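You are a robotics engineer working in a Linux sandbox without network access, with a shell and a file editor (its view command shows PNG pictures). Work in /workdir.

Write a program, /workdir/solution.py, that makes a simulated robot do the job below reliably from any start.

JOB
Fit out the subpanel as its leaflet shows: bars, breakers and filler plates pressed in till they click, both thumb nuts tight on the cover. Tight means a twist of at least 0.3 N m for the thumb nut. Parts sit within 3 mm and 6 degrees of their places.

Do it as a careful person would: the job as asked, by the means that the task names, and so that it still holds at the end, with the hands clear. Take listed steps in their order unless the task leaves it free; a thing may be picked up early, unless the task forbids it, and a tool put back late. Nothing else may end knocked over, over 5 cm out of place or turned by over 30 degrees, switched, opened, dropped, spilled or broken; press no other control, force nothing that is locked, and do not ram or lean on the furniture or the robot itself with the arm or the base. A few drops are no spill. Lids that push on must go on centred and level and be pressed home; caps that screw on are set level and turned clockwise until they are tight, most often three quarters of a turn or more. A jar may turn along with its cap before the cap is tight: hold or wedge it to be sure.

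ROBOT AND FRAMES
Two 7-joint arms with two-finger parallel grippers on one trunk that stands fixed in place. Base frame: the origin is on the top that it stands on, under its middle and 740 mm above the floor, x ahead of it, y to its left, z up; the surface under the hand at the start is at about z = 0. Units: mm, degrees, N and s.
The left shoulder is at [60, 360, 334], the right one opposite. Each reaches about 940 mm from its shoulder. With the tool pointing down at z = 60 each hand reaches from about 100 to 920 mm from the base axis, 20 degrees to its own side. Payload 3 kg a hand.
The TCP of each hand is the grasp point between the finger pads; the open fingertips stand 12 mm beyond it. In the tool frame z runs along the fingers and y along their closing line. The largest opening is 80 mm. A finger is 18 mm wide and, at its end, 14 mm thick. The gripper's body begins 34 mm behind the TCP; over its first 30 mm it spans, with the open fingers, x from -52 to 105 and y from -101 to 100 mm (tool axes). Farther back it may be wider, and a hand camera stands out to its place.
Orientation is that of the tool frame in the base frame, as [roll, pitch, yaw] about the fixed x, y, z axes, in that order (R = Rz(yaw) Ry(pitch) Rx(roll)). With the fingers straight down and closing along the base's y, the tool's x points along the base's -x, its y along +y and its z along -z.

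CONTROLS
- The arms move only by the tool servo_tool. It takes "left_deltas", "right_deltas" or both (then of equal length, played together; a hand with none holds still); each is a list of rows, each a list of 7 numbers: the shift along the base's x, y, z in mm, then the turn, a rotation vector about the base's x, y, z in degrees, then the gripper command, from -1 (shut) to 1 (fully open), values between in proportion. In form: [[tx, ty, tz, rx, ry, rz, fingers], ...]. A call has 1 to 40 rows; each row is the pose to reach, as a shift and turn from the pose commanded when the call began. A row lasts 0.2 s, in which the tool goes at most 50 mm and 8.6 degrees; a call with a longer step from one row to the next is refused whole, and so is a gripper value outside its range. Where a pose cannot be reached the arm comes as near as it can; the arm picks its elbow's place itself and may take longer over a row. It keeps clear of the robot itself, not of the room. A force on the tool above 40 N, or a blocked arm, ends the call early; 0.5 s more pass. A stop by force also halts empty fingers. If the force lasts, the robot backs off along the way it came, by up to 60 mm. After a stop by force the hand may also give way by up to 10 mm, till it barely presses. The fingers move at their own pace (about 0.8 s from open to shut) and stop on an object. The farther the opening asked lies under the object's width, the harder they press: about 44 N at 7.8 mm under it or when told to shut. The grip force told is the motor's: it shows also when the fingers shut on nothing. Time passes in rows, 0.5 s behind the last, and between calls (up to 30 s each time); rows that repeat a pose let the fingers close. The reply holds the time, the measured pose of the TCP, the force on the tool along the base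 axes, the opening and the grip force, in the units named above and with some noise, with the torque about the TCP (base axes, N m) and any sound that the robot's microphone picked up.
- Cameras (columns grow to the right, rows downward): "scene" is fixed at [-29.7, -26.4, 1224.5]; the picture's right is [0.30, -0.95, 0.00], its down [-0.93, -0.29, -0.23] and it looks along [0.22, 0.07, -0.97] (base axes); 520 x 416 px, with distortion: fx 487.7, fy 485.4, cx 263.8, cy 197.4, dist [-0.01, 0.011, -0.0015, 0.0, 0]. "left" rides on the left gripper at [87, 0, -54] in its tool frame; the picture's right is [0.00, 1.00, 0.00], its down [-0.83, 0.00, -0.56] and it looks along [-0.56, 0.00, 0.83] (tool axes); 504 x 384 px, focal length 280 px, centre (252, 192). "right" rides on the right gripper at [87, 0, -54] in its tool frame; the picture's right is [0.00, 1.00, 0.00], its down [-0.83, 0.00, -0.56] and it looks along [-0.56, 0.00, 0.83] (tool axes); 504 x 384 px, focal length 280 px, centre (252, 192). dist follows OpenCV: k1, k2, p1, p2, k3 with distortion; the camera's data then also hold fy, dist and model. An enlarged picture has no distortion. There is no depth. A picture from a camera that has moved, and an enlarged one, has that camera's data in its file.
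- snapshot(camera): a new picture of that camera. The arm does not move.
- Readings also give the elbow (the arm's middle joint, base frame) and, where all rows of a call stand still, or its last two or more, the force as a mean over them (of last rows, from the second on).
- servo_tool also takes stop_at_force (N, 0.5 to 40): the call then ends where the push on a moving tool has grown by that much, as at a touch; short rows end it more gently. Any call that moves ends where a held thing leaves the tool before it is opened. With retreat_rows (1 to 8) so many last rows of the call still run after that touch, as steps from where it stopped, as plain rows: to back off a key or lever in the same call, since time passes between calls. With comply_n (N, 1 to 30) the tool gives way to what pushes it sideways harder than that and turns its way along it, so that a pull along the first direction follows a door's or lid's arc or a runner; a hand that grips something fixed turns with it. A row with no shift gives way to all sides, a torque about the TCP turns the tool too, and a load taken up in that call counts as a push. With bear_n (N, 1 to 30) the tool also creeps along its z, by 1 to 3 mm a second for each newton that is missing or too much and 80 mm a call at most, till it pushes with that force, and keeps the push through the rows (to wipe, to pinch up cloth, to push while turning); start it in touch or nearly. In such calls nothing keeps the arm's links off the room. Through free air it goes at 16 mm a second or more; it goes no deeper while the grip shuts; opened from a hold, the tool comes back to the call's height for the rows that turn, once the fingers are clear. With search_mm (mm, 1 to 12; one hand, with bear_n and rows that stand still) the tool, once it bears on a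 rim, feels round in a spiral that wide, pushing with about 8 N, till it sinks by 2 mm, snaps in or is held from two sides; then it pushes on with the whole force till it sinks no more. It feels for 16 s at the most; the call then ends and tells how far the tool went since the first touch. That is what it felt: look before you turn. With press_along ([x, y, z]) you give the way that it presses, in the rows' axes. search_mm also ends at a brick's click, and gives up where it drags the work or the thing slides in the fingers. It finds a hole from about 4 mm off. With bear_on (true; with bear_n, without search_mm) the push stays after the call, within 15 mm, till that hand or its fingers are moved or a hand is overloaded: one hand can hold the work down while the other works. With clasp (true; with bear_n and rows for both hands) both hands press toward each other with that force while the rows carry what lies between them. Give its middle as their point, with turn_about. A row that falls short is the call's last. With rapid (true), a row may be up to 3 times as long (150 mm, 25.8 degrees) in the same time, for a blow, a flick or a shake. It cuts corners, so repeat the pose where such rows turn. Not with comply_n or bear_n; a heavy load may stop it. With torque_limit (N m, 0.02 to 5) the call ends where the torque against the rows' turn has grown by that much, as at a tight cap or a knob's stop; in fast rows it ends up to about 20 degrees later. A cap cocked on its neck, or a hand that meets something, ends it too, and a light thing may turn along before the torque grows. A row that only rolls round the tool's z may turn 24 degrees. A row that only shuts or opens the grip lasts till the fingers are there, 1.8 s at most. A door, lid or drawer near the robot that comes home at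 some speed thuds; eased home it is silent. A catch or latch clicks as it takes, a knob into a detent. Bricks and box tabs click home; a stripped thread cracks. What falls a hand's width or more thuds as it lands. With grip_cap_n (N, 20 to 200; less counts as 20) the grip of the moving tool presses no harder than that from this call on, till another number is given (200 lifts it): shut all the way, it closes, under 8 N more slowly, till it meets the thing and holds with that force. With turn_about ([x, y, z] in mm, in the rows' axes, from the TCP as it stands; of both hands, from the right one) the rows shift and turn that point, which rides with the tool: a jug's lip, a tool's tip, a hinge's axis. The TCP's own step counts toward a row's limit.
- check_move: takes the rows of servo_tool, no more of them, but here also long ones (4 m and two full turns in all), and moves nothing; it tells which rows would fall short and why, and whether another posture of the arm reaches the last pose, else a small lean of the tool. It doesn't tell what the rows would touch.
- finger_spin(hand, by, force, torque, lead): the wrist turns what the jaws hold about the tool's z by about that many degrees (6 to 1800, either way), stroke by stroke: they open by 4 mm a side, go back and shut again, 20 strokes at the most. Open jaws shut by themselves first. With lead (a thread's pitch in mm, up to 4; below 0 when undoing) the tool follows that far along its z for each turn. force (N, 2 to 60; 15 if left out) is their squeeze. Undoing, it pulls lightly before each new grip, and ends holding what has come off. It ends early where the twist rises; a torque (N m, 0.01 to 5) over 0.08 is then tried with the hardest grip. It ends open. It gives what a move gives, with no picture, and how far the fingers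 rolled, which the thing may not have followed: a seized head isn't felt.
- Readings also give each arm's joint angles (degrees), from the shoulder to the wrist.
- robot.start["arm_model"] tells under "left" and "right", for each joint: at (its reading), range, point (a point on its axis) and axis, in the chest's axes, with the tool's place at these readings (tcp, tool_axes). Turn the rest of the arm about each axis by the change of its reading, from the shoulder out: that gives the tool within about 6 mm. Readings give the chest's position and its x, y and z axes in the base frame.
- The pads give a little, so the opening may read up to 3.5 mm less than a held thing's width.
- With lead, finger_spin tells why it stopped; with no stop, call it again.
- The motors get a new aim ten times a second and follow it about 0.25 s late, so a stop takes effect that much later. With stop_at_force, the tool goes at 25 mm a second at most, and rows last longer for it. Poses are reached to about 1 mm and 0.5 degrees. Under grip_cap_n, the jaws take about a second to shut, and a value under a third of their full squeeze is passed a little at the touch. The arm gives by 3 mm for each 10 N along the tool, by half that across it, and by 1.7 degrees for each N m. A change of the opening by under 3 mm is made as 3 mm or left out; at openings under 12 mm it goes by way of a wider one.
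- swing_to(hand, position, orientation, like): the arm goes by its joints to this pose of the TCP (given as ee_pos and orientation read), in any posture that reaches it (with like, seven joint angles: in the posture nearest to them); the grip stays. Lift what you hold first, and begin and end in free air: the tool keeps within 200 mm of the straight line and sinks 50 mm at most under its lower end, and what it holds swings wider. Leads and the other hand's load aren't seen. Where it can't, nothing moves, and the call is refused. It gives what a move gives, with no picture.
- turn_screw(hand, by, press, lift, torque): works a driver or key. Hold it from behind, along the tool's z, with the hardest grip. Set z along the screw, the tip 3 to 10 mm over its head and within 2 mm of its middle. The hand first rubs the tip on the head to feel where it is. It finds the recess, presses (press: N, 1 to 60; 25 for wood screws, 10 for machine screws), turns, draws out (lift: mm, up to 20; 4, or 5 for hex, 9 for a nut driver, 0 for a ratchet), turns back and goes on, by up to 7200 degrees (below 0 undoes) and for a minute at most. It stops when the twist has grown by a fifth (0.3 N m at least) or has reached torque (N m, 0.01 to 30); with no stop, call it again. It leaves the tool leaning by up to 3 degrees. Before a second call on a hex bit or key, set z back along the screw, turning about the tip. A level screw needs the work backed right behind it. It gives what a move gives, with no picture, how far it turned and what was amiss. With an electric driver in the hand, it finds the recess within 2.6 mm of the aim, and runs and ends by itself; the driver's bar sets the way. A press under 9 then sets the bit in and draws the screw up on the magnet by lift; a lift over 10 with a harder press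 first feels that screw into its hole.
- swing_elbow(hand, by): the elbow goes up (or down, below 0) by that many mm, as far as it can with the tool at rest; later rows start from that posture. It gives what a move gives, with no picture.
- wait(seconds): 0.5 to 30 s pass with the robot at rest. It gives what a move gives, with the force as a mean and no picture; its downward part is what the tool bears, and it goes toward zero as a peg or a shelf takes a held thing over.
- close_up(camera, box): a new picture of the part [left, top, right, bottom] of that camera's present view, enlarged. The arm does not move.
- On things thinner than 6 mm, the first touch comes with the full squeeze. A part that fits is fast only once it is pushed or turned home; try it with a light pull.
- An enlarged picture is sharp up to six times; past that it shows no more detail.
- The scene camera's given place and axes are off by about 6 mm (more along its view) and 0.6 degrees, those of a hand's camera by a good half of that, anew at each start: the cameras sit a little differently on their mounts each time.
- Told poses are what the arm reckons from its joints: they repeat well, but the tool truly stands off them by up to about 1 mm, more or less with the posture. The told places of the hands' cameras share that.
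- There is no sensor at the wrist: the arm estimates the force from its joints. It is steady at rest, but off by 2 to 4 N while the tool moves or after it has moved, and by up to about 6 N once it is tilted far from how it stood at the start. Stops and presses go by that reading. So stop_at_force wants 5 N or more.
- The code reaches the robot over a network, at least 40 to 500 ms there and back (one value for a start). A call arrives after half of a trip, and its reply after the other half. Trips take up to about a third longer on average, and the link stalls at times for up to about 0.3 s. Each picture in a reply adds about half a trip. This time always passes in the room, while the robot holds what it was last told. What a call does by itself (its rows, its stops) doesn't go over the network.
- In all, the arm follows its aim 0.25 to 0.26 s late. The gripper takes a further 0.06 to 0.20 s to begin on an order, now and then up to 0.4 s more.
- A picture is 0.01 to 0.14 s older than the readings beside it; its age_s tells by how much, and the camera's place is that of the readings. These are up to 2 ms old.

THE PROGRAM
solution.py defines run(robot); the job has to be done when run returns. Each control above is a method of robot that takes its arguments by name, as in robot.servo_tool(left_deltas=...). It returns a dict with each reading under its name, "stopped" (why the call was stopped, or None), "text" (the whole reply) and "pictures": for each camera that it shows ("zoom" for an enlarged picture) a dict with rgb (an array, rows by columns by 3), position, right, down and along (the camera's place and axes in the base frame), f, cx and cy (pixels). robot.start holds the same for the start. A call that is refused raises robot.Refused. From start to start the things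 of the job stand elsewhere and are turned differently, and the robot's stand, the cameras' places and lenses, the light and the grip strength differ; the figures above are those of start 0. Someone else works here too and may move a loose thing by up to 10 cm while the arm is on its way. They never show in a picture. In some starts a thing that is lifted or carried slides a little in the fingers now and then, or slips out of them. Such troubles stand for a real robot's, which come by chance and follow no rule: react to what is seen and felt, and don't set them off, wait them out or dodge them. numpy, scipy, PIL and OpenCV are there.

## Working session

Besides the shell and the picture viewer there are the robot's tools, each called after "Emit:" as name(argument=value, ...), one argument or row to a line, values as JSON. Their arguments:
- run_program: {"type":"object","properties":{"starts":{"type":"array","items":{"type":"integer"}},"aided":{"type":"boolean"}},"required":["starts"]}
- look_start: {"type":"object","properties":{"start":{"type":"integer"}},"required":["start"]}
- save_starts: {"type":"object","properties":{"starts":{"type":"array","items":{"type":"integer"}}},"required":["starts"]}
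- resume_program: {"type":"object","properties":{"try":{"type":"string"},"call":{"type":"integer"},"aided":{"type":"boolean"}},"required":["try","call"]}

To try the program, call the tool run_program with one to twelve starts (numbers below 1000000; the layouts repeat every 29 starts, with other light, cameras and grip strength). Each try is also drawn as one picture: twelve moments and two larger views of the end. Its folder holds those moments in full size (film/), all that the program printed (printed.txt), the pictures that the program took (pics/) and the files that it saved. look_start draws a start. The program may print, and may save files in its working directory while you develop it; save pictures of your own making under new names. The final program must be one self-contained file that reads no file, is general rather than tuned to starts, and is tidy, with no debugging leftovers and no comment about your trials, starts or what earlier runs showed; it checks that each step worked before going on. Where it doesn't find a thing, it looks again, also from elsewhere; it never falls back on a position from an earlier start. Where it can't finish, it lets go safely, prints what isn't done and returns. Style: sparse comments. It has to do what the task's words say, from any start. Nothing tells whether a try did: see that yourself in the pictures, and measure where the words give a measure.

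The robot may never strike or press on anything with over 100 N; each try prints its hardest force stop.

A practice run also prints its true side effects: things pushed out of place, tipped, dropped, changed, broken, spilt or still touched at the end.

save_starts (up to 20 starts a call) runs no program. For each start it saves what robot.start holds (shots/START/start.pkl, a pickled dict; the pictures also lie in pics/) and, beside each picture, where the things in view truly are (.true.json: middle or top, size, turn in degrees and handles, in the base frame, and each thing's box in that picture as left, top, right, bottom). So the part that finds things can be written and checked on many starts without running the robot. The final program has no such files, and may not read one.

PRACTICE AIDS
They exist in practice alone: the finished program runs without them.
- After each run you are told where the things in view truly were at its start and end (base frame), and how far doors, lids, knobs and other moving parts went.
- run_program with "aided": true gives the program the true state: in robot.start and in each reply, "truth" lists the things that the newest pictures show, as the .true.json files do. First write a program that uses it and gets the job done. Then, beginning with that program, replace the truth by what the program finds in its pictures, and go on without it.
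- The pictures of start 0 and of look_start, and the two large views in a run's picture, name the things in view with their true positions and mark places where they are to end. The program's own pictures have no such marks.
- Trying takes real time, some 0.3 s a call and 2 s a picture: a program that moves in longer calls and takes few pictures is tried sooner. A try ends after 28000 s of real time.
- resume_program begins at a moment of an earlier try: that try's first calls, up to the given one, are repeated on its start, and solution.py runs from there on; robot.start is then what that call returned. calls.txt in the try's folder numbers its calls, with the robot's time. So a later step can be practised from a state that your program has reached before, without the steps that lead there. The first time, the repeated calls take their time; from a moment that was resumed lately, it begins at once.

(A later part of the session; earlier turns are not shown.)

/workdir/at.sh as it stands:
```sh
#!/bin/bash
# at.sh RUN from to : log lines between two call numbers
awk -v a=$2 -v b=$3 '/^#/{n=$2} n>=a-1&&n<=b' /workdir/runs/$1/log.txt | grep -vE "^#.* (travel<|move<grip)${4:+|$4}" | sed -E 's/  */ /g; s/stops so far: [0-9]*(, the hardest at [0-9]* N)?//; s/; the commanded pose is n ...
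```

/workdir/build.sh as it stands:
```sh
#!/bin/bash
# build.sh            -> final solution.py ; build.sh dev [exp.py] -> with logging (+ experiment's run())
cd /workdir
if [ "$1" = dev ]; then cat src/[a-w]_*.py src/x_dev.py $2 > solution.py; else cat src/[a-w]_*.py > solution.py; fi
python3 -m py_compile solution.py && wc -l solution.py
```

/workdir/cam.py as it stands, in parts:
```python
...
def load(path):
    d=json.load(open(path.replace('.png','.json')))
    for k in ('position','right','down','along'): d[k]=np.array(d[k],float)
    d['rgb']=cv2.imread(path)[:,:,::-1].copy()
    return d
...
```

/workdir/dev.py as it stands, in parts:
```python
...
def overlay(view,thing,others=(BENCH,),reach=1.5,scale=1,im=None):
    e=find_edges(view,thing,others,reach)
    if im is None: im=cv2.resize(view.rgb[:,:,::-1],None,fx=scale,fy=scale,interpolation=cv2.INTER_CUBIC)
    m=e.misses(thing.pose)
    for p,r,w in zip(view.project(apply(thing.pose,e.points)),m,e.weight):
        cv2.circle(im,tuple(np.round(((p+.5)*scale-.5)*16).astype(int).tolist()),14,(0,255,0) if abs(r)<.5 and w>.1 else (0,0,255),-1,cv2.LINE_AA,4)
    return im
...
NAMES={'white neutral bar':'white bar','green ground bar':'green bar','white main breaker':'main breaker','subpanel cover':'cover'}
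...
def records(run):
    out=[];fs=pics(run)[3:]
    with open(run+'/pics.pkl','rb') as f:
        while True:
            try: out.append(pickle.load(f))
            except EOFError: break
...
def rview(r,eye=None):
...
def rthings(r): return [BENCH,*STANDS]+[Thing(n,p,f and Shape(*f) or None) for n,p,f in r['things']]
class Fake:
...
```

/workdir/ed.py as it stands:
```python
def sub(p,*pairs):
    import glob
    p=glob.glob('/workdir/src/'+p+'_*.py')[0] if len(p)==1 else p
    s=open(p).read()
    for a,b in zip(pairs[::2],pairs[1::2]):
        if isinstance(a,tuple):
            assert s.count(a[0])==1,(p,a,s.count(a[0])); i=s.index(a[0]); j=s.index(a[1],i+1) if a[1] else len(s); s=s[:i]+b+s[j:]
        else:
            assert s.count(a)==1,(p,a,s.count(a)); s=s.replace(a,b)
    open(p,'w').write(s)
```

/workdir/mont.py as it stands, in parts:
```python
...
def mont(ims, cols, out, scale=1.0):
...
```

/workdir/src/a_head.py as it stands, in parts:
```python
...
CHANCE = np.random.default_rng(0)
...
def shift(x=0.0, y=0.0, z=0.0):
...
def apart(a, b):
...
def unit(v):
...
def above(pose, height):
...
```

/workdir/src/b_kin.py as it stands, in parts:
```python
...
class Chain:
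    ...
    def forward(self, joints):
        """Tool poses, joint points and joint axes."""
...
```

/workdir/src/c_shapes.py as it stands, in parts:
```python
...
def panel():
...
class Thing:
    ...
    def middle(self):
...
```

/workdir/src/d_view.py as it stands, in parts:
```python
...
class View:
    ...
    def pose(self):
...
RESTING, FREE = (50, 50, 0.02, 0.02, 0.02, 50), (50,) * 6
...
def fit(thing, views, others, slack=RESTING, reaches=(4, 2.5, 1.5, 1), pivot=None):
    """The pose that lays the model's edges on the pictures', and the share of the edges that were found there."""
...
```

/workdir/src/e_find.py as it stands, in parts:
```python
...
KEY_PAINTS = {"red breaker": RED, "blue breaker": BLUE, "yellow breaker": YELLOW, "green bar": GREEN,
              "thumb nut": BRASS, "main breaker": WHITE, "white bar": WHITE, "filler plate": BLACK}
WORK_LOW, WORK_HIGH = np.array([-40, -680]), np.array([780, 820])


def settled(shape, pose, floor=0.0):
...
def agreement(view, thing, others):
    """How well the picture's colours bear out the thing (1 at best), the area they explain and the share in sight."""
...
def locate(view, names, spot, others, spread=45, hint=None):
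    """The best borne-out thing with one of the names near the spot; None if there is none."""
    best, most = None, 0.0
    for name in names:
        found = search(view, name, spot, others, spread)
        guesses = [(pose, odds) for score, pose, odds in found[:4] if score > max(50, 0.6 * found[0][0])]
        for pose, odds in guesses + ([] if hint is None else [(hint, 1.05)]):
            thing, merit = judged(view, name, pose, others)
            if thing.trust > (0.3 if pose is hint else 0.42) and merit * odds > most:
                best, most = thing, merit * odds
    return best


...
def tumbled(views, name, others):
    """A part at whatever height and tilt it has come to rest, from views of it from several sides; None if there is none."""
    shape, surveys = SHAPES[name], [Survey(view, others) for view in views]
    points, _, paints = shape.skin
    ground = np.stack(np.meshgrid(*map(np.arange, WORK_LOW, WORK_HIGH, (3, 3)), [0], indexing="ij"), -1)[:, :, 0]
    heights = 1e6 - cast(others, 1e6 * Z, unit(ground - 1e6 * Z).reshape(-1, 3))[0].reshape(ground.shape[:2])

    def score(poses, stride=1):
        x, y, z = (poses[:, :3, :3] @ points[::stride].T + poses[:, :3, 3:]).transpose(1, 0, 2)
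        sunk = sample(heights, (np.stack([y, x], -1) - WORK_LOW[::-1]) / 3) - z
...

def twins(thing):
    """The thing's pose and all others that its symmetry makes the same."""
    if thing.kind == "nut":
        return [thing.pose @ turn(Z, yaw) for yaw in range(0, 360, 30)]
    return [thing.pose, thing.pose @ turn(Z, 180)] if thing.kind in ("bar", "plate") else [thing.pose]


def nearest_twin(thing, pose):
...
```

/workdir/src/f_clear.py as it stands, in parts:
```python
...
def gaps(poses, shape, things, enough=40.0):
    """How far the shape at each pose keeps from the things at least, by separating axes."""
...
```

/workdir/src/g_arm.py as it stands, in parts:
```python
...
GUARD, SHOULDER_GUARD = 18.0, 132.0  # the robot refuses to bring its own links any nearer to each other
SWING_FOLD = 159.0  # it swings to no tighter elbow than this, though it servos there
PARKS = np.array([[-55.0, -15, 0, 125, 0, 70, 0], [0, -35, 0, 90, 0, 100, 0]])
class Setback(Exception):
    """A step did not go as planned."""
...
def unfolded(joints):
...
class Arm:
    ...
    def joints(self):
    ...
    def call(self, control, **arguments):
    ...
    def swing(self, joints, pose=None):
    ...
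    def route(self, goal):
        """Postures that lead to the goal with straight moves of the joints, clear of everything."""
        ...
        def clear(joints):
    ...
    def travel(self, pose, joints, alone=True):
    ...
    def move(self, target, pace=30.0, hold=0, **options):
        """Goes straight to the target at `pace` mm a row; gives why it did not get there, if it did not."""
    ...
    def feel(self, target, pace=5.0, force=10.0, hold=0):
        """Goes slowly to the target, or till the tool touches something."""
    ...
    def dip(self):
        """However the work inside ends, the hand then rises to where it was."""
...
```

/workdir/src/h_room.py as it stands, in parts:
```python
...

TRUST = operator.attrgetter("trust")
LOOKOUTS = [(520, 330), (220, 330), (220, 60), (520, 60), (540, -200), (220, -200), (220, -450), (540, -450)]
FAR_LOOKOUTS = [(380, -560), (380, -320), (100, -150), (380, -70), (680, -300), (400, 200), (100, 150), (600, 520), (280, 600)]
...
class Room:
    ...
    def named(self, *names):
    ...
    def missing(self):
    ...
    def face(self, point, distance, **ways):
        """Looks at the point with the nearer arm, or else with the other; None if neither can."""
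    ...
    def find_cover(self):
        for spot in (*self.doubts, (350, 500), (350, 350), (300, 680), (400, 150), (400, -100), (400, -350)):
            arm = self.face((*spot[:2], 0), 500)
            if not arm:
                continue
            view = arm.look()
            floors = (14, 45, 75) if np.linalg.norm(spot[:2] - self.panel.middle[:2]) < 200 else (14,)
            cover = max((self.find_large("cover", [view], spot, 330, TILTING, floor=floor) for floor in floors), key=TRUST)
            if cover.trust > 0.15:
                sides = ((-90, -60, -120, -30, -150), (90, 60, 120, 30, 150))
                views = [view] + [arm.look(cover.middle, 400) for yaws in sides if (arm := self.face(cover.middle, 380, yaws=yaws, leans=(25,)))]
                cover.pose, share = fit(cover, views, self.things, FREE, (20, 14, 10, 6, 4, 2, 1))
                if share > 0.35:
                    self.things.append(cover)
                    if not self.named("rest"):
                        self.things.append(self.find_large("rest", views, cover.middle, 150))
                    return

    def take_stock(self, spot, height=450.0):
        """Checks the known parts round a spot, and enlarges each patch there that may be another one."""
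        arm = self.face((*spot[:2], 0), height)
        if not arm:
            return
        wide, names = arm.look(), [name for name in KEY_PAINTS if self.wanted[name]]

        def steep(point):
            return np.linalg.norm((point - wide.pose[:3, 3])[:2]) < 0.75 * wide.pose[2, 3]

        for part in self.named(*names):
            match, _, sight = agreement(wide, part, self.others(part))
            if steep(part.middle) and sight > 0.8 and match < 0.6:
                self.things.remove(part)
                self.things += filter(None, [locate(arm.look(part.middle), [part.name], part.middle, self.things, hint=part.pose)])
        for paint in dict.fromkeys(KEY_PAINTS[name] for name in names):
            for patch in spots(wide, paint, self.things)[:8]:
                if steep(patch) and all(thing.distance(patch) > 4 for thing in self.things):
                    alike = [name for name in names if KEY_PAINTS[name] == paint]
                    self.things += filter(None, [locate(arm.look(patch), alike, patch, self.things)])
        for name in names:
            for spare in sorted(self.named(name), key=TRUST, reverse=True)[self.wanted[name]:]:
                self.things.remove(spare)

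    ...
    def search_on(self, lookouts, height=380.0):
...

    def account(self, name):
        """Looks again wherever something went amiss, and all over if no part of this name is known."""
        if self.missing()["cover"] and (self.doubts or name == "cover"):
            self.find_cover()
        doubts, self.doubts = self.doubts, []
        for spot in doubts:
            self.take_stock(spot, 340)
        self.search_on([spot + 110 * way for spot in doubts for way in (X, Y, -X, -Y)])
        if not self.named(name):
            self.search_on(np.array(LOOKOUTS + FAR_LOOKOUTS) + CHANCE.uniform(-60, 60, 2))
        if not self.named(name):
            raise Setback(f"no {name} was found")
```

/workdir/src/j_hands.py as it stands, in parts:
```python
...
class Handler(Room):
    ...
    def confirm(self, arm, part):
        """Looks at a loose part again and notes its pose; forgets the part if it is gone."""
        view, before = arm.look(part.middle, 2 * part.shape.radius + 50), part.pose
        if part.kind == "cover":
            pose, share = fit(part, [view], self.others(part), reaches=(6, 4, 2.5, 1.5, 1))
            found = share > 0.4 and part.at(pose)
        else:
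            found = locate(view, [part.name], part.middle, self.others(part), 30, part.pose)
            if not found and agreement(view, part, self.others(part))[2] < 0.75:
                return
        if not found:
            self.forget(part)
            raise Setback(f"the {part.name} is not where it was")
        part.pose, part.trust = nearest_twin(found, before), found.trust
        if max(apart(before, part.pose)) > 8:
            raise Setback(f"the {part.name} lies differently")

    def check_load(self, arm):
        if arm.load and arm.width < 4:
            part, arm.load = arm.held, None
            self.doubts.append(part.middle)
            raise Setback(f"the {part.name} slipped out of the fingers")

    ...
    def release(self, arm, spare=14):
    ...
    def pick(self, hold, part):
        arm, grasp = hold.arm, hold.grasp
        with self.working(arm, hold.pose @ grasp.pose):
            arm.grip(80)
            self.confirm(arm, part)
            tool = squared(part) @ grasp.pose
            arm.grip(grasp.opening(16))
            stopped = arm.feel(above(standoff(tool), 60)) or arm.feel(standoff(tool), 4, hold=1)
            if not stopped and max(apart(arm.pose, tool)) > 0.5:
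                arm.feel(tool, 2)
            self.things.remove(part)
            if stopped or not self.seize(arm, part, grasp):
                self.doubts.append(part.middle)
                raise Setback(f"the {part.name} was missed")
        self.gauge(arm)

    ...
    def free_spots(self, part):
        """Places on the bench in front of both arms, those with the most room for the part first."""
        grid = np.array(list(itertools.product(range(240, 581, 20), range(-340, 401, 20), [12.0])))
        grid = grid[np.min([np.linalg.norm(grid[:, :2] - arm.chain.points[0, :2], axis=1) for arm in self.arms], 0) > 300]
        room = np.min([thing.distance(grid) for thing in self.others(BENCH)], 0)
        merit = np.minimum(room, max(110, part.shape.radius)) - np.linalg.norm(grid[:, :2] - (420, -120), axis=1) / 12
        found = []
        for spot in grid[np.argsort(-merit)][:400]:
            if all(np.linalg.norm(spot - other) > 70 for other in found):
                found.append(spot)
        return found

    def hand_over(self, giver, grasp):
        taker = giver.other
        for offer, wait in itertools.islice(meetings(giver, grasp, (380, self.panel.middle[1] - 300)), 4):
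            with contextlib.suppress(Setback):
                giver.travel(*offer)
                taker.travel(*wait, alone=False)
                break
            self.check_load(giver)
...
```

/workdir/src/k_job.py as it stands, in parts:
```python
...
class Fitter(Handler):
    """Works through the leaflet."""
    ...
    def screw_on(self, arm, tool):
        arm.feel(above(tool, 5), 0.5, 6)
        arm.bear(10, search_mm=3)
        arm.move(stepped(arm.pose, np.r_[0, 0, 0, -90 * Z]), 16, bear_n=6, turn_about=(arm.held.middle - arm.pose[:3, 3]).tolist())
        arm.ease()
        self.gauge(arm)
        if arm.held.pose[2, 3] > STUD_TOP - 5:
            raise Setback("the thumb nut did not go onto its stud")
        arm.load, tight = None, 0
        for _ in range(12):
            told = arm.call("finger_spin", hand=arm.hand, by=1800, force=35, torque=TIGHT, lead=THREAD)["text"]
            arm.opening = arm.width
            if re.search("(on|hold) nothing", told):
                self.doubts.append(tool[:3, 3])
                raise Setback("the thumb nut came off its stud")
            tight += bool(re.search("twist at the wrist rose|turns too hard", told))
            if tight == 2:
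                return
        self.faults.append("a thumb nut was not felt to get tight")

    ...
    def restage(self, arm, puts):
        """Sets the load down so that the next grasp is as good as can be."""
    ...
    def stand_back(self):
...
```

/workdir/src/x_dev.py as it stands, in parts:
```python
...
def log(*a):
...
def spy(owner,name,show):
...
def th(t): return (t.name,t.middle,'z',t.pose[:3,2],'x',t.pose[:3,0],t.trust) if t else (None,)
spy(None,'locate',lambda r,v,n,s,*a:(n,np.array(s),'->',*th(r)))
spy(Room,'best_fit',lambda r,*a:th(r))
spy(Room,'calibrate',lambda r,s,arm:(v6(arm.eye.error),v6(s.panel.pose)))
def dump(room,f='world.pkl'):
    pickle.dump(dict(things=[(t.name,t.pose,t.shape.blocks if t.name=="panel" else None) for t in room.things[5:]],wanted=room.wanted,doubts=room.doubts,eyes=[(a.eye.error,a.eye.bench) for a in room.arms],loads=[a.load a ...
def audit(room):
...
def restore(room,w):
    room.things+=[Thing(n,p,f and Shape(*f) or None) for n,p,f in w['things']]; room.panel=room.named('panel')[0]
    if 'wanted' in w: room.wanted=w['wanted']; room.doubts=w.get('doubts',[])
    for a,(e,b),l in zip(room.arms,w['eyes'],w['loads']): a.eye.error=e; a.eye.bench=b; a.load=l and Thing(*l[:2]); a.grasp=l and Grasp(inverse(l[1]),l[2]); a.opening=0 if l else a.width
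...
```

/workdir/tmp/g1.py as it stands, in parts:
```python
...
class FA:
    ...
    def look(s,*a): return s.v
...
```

```bash
cd /workdir && export OMP_NUM_THREADS=1; cat > tmp/u2.py <<'EOF'
from ds import *
import dev
ims=[]
for run,want in (('12','blue breaker'),('13','yellow breaker'),('4','main breaker'),('6','main breaker'),('6','white bar'),('0','blue breaker')):
    run='/workdir/runs/025_start'+run; R={r['n']:r for r in records(run)}; ns=[]
    for l in open(run+'/log.txt'):
        if l.startswith('DROP'): ns=[]
        if l.startswith('#') and 'close_up' in l: ns.append(int(l.split()[1]))
        if l.startswith('VIEWS') and l[6:].strip()==want: break
    V=[rview(R[n]) for n in ns]; T=rthings(R[ns[0]]); got=[]
    def f(p,*a,**k): r=fit(p,*a,**k); got.append((p,r[1])); return r
    dev.fit=f; tumbled(V,want,T); dev.fit=fit
    c=[x for n in ns for x in R[n]['truth'] if NAMES.get(x['name'],x['name'])==want and all(np.linalg.norm(o.middle-x['centre'])>8 for o in T)][0]
    k=min(range(len(got)),key=lambda k:np.linalg.norm(got[k][0].middle-c['centre'])); p,sh=got[k]
    print(want,len(V),k,len(got),np.linalg.norm(p.middle-c['centre']).round(1),round(sh,2),np.array([agreement(v,p,T) for v in V])[:,::2].ravel(),gaps(p.pose[None],p.shape,T))
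    ims+=[overlay(V[0],got[0][0],T),overlay(V[1],p,T)]
mont(ims,4,'/workdir/tmp/a.png',.62)
EOF
python3 tmp/u2.py
```

```text
blue breaker 3 2 8 1.2 0.87 [0.84 1.   0.9  1.   0.87 1.  ] [-0.46]
yellow breaker 3 2 5 0.4 0.9 [0.93 1.   0.89 1.   0.96 1.  ] [0.42]
main breaker 3 5 8 14.3 0.44 [0.77 0.24 0.   0.   0.45 0.11] [-0.11]
main breaker 3 7 8 91.1 0.39 [0.53 0.41 0.86 0.6  0.64 0.4 ] [-4.02]
white bar 3 7 8 4.9 0.48 [0.79 0.91 0.91 0.96 0.8  0.93] [-8.66]
blue breaker 3 1 8 2.9 0.39 [0.6  1.   0.64 1.   0.75 1.  ] [-1.24]
```

View /workdir/tmp/a.png

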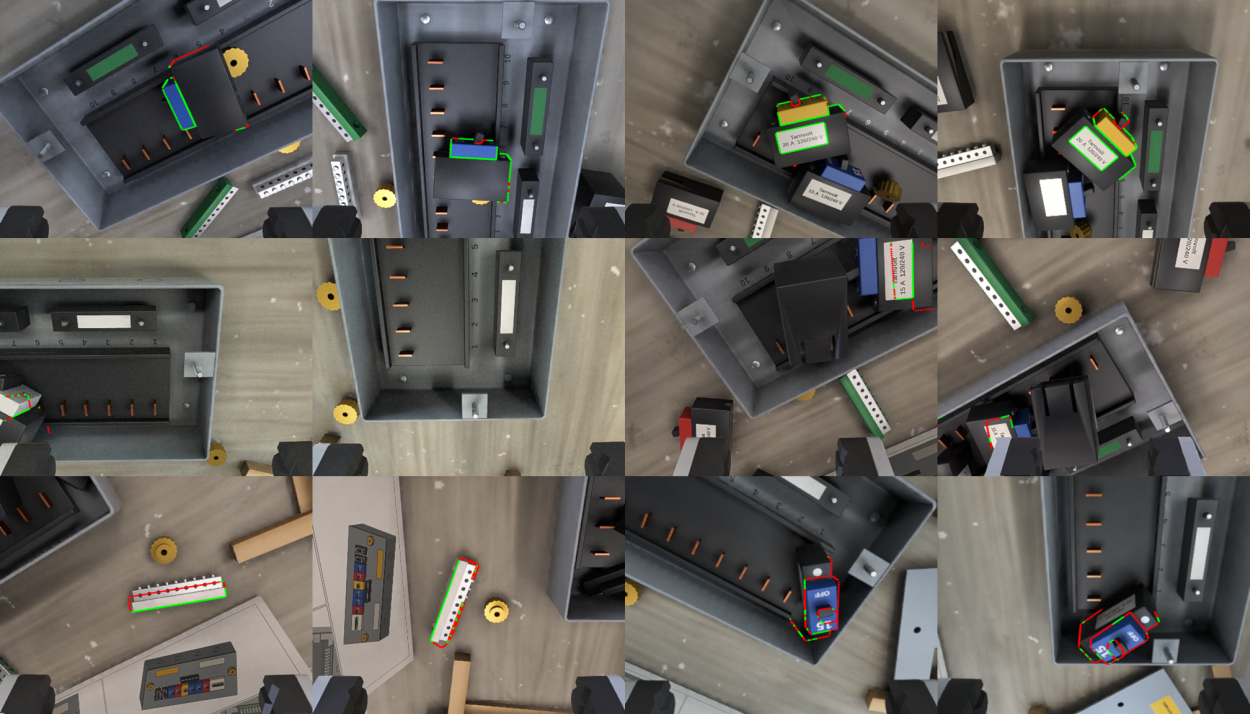

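```bash
cd /workdir && export OMP_NUM_THREADS=1; python3 - <<'EOF'
from ed import sub
sub('e',('''    found = []
    for pose, value in''','''def twins'''),'''    found = []
    for pose in poses[np.argsort(-scores)]:
        part = Thing(name, pose)
        if len(found) < 10 and all(max(apart(nearest_twin(part, other.pose), other.pose)) > 8 for other in found):
            part.pose, share = fit(part, views, others, FREE, (6, 5, 4, 3, 2, 1.5, 1))
            matches, gains, sights = np.transpose([agreement(view, part, others) for view in views])
            possible = abs(gaps(part.pose[None], shape, others)[0]) < 7 and gains.sum() > 0
            part.trust = share * (matches @ sights) / max(sights.sum(), 1.5) * possible
            found.append(part)
    return max(found, key=TRUST)


''',
'''from views of it from several sides; None if there is none."""''','''as well as views from several sides bear one out."""''',
'''WORK_LOW, WORK_HIGH = np.array([-40, -680]), np.array([780, 820])
''','''WORK_LOW, WORK_HIGH = np.array([-40, -680]), np.array([780, 820])
TRUST = operator.attrgetter("trust")
''',
'''[(hint, 1.05)]):''','''[(hint.pose, 1.05)]):''',
'''(0.3 if pose is hint else 0.42)''','''(np.clip(0.6 * hint.trust, 0.18, 0.3) if odds > 1 else 0.42)''')
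sub('h','''TRUST = operator.attrgetter("trust")
''','',
'''        self.things.remove(part)
        self.doubts.append(part.middle)''','''        self.things.remove(part)
        self.doubts.append(part)''',
'''(*self.doubts, (350, 500)''','''(*[part.middle for part in self.doubts], (350, 500)''',
'''hint=part.pose)''','''hint=part)''',
('''        for spot in doubts:
''','''        if not self.named(name):
            self.search_on'''),'''        for part in doubts:
            self.take_stock(part.middle, 340)
            if part.name in KEY_PAINTS and self.missing()[part.name]:
                self.search_on(part.middle + 110 * np.array([X, Y, -X, -Y]))
                self.find_tumbled(part)
''',
'''    def account(self''','''    def find_tumbled(self, part):
        """Looks for a missing part on top of other things or against them, first widely and then closely."""
        if not self.missing()[part.name]:
            return
        for distance, size in ((340, 400), (250, 190)):
            spot = np.r_[part.middle[:2], min(part.middle[2], 60)]
            views = [arm.look(spot, size) for yaw in (0, 120, 240)
                     if (arm := self.face(spot, distance, yaws=(yaw, yaw - 30, yaw + 30), leans=(22,)))]
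            if not views:
                return
            part = tumbled(views, part.name, self.things)
        if part.trust > 0.25:
            self.things.append(part)

    def account(self''',
'''        if not self.named(name):
            raise Setback(f"no {name} was found")''','''            self.find_tumbled(Thing(name, self.panel.pose @ shift(CHANCE.uniform(-100, 100))))
        if not self.named(name):
            raise Setback(f"no {name} was found")''')
s=open('src/j_hands.py').read().replace('self.doubts.append(part.middle)','self.doubts.append(part)').replace('30, part.pose)','30, part)'); open('src/j_hands.py','w').write(s)
sub('k','''        arm.load, tight = None, 0
''','''        nut, arm.load, tight = arm.held, None, 0
''','self.doubts.append(tool[:3, 3])','self.doubts.append(nut)')
sub('i','< 0.86)','< 0.93)')
sub('x','doubts=room.doubts','doubts=[(t.name,t.pose) for t in room.doubts]',"room.doubts=w.get('doubts',[])","room.doubts=[Thing(*d) for d in w.get('doubts',[]) if len(d)==2]",
"spy(Room,'best_fit'","spy(None,'tumbled',lambda r,*a:th(r))\nspy(Room,'best_fit'")
EOF
cat > tmp/r1.py <<'EOF'
from ds import *
room=Fitter(Fake(0)); seen=set()
for f in sorted(sum([glob.glob(f'/workdir/runs/{a}/log.txt') for a in sys.argv[1:]],[])):
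    for l in open(f):
        if 'REFUSED' in l and 'swing' in l:
            q0,q1,o=[np.array(eval(x)) for x in re.findall(r'\[[^\]]*\]',l)]; a=room.left if l.split()[2]=='l' else room.right
            if tuple(q1) in seen: continue
            seen.add(tuple(q1)); T,P,_=a.chain.forward(q1); path=np.linspace(q0,q1,40)
            print(f[14:-8],l.split()[1],a.hand[0],q1.round().astype(int),'tcp',T[0,:3,3].round().astype(int),'wr',P[0,4].round().astype(int),'el',P[0,3].round().astype(int),'o',round(o[0]),'room',a.room(q1,o,True).round(),a.room(path,o,True).min().round())
EOF
python3 tmp/r1.py '024*' '025*' | sed -E 's/  */ /g'
```

```text
024_start4 983 l [ -49 51 93 151 -70 43 -171] tcp [305 2 181] wr [318 140 358] el [283 489 534] o 2 room [154.] 66.0
024_start4 986 l [ -51 36 95 153 -55 30 -180] tcp [304 2 181] wr [304 141 358] el [236 447 595] o 2 room [134.] 92.0
024_start4 1066 l [ 64 36 11 100 -10 44 20] tcp [ 240 -281 116] wr [ 225 -194 323] el [156 126 540] o 0 room [33.] 33.0
024_start4 1178 r [ 8 23 3 118 5 75 7] tcp [ 508 -260 129] wr [ 560 -272 347] el [ 258 -330 592] o 0 room [170.] 115.0
025_start10 71 l [ 53 78 55 28 -53 85 -206] tcp [ 384 -379 165] wr [ 362 -292 371] el [199 65 352] o 0 room [69.] 61.0
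025_start13 3 l [ 64 36 12 101 -10 44 14] tcp [ 241 -279 115] wr [ 226 -192 321] el [157 126 541] o 1 room [38.] 38.0
025_start13 106 l [ 58 64 16 45 -15 70 -206] tcp [ 398 -371 156] wr [ 367 -280 359] el [211 78 400] o -52 room [51.] 51.0
```

```bash
cd /workdir && W=130 ./at.sh 024_start4 987 992 'look'; grep -E "^ *(98[2-9]|990|117[7-9]|118[0-2])\b" runs/024_start4/calls.txt | cut -c1-220; python3 -c "
import pickle;print(pickle.load(open('shots/4/start.pkl','rb'))['pictures']['scene']['position'])"; python3 - <<'EOF'
from dev import *
room=Fitter(Fake(0))
for a,q0,q1 in ((room.left,[-24.4,-7.7,79.6,102.6,1.1,55.0,-104.4],[-50.9,35.6,94.8,153.3,-54.7,30.2,-180.0]),(room.right,[-35.2,18.1,98.0,129.7,4.4,68.2,-117.4],[7.7,23.2,2.6,117.5,5.2,75.1,7.4])):
    T,P,_=a.chain.forward(np.linspace(q0,q1,5)); print(np.c_[T[:,:3,3],P[:,3]].round())
print(room.left.chain.low,room.left.chain.high)
EOF
```

```text
# 986 l swing<travel<hover REFUSED swing_to was refused: it found no way there; nothing moved [-24.4, -7.7, 79.6, 102.6, 1.1, 55.0
# 987 l move<travel<hover 1872.8 [420.3 -172.1 532.9] F [-0.6 -0.1 -5.5] w 14.0 
# 988 l swing<travel<hover 1875.9 [303.7 2.3 180.5] F [-0.4 -0.1 -5. ] w 14.0 
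 gauge 0.4s True 0.88 0.88 [-0.42 -21.06 18.55] [0.26 0. -0.97]
 sight_panel 1.3s 0.63 [0.05 -0.32 0.07 -0. -0. -0.08]
# 992 l move<feel<seat 1881.0 [303.4 -0.2 156. ] F [-2.3 0.1 -5.3] w 14.0 s10 
982 1869.2 s swing_to
983 1870.7 s servo_tool
984 1872.8 s servo_tool
985 1875.9 s swing_to
986 1877.0 s wait
987 1877.1 s close_up
988 1877.7 s close_up
989 1881.0 s servo_tool
990 1883.7 s servo_tool
1177 3038.5 s close_up
1178 3042.9 s servo_tool
1179 3043.0 s close_up
1180 3046.2 s servo_tool
1181 3047.5 s servo_tool
1182 3048.3 s servo_tool
[ -63.1    8.9 1180.7]
[[ 401. -172.  503.   68.  275.  649.]
 [ 450. -106.  383.  125.  304.  649.]
 [ 441.  -52.  282.  174.  344.  640.]
 [ 388.  -17.  212.  211.  392.  621.]
 [ 304.    2.  181.  236.  447.  595.]]
[[ 236.   60.  272.  178. -344.  638.]
 [ 324.   16.  230.  208. -340.  625.]
 [ 401.  -55.  183.  231. -337.  611.]
 [ 462. -149.  145.  248. -333.  599.]
 [ 508. -260.  129.  258. -330.  592.]]
[-164.  -99. -164.    6. -164.  -33. -209.] [164.  99. 164. 174. 164. 179. 119.]
```

```bash
cd /workdir && export OMP_NUM_THREADS=1; python3 - <<'EOF'
from ed import sub
sub('b','''    MOST_FOLD = 174.0
''','''    LEEWAY = np.array([7, 7, 7, 3, 7, 7, 7])
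''','''        self.high[3] = min(self.high[3], self.MOST_FOLD)
''','','self.low + 3, self.high - 3','self.low + self.LEEWAY, self.high - self.LEEWAY')
sub('g','GUARD, SHOULDER_GUARD = 18.0, 132.0  #','GUARD, WRIST_GUARDS = 18.0, (132, 132, 240)  #',
'''            shoulder = theirs[:2] + 100 * unit(theirs[:2] - theirs[1::-1])
''','''            shoulder = theirs[:2].mean(0) + np.outer((-160, 160, 0), unit(theirs[1] - theirs[0]))
''',
'''np.linalg.norm(balls[:, -1:] - shoulder, axis=2).min(1) - SHOULDER_GUARD,''','''(np.linalg.norm(balls[:, -1:] - shoulder, axis=2) - WRIST_GUARDS).min(1),''',
('''    def swing(self''','''    def route(self'''),'''    def swing(self, joints, pose=None, splits=3):
        """Goes to a posture; a move that the robot refuses is halved, and at last left to the servo."""
        pose = self.chain.forward(joints)[0][0] if pose is None else pose
        orientation = Rotation.from_matrix(pose[:3, :3]).as_euler("xyz", degrees=True)
        try:
            reply = self.call("swing_to", hand=self.hand, position=pose[:3, 3].tolist(), orientation=orientation.tolist(), like=joints.tolist())
        except Refusal:
            if splits:
                self.swing((self.joints + joints) / 2, None, splits - 1)
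                self.swing(joints, pose, splits - 1)
            elif self.move(pose, 15):
                self.refused.append(joints)
                raise
            return
        if reply["stopped"] or apart(self.pose, pose)[0] > 15:
            raise Setback(f"the {self.hand} arm did not get through: {reply['stopped']}")

''',
'self.chain.low + 5, self.chain.high - 5','self.chain.low + 10, self.chain.high - 15',
('''    def travel(self''','''    def park(self'''),'''    def travel(self, pose, joints, alone=True):
        if alone:
            park = max(PARKS, key=lambda park: min(self.room(joints, park)[0], 35) - np.abs(park - self.other.joints).max() / 20)
            try:
                self.other.park(park)
            except Setback:
                self.park()
                self.other.park(park)
        if self.joints[3] > SWING_FOLD + 2:
            self.move(self.chain.forward(unfolded(self.joints))[0][0], 12)
        *stops, last = self.route(unfolded(joints))
        for stop in stops:
            self.swing(stop)
        folded = joints[3] > SWING_FOLD
        self.swing(last, None if folded else pose)
        if folded and self.move(pose, 12):
            raise Setback(f"the {self.hand} arm cannot fold so far")
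        self.call("wait", seconds=0.5)

''')
sub('k','''            arm.failed.clear()
''','''            arm.failed, arm.refused = [], []
''',
('''    def stand_back(self):''','''        for arm in self.arms * 2:'''),'''    def stand_back(self):
        for arm in self.arms * 4:
            with contextlib.suppress(Setback):
                self.check_load(arm)
                if arm.load:
                    self.restage(arm, [])
        for arm in self.arms:
            if arm.load:
                with contextlib.suppress(Setback), arm.dip():
                    arm.feel(above(arm.pose, -arm.pose[2, 3]), force=7)
                    self.things.append(self.release(arm))
''')
sub('x',"s.other.joints.tolist()); raise\n    if control","s.other.joints.tolist()); NCALL[0]-=1; raise\n    if control")
EOF
cat tmp/t10.py; python3 tmp/t10.py 2>&1 | tail -32 | cut -c1-150
```

```text
from ds import *
for px,py in [(275,100),(325,200)]:
    room=Fitter(Fake(0))
    room.panel=Thing('panel',shift(px,py)@turn(Z,-90)); room.things+=[room.panel,Thing('leaflet',shift(px+235,py+60)@turn(Z,-90)@turn(X,62))]
    out=[]
    for n,p in STEPS:
        P=room.puts(Thing(n,np.eye(4)),p,grasps(n))
        out.append(n[:1]+n.split()[-1][:3]+':'+'/'.join(f"{min([q.cost for q in P if q.arm is a],default=np.inf):.1f}" for a in room.arms))
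        room.panel.shape=room.panel.shape.joined(SHAPES[n],p)
    print(px,py,*out)
275 100 wbar:4.1/3.0 gbar:2.9/2.8 mbre:1.3/0.6 rbre:2.5/1.9 bbre:2.4/1.8 bbre:2.3/1.8 ybre:2.2/1.7 rbre:1.9/1.7 bbre:1.8/1.7 ccov:2.8/2.4 tnut:inf/1.9
325 200 wbar:inf/3.2 gbar:3.5/2.9 mbre:1.2/0.9 rbre:2.6/2.1 bbre:2.5/2.1 bbre:2.4/2.0 ybre:2.3/1.9 rbre:2.2/1.9 bbre:2.2/1.8 ccov:3.2/2.6 tnut:inf/2.5
```

```bash
cd /workdir && export OMP_NUM_THREADS=1; timeout 500 python3 tmp/t16.py '024*' '017*[2389]' 2>&1 | cut -c1-260; python3 tmp/u1.py 2>&1 | grep breaker | cut -c1-80; ./build.sh dev
```

```text
t12 white bar [491. 244.] l w50 lean0 [13.  8.] -60 1s | green bar [494. 133.] l w50 lean20 [17. 30.] 30 2s | main breaker [182. 260.] r w31 lean40 [  0. -35.] 0 1s |
t13
t19 white bar [486. 242.] l w50 lean20 [ 8. 13.] 60 1s | green bar [426.   2.] l w50 lean20 [15.  0.] 60 1s |
rt2 white bar [442. 198.] NONE 1s |
rt3 white bar [452. 201.] NONE 1s | yellow breaker [364.  -5.] r w31 lean0 [ 18. -30.] 0 1s | filler plate [129. 216.] r w0 lean20 [ -8. -13.] 0 1s |
rt8 yellow breaker [ 344. -219.] l w31 lean0 [  0. -35.] 0 1s |
rt9 white bar [500. 156.] l w50 lean0 [15.  0.] -60 1s | green bar [191. 254.] NONE 1s |
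rt0
t13
rt4 white bar [518.  28.] l w41 lean20 [-15.  -0.] 60 1s | green bar [450. -74.] r w41 lean0 [30. 17.] -90 1s |
rt5 white bar [440. 271.] l w50 lean20 [30. 52.] -30 1s |
t0 blue breaker trust 0.27 tilt 15 err 3.4 z53 tilt 11 pick 3.5
t0 yellow breaker trust 0.59 tilt 87 err 2.0 z41 tilt 87 pick 2.2
t0 main breaker trust 0.81 tilt 90 err 1.4 z38 tilt 90 pick 0.6
12 blue breaker trust 0.00 tilt 105 err 1.3 z40 tilt 104
12 red breaker trust 0.58 tilt 91 err 0.8 z12 tilt 90 pick 6.0
13 blue breaker trust 0.63 tilt 92 err 0.9 z40 tilt 90 pick 0.8
13 yellow breaker trust 0.00 tilt 125 err 8.6 z38 tilt 92
13 main breaker trust 0.01 tilt 59 err 404.3 z25 tilt 90
t4 main breaker trust 0.16 tilt 108 err 0.6 z50 tilt 107
t4 yellow breaker trust 0.81 tilt 82 err 1.2 z36 tilt 80 pick 2.3
t4 blue breaker trust 0.68 tilt 43 err 1.7 z58 tilt 42 pick 0.5
t6 yellow breaker trust 0.60 tilt 10 err 1.0 z57 tilt 10 pick 0.9
t6 blue breaker trust 0.77 tilt 111 err 1.0 z35 tilt 109 pick 4.4
t6 main breaker trust 0.25 tilt 106 err 92.2 z48 tilt 162
1958 solution.py
```

```bash
cd /workdir && cp -r src bak/run026
```

```text
(no output)
```

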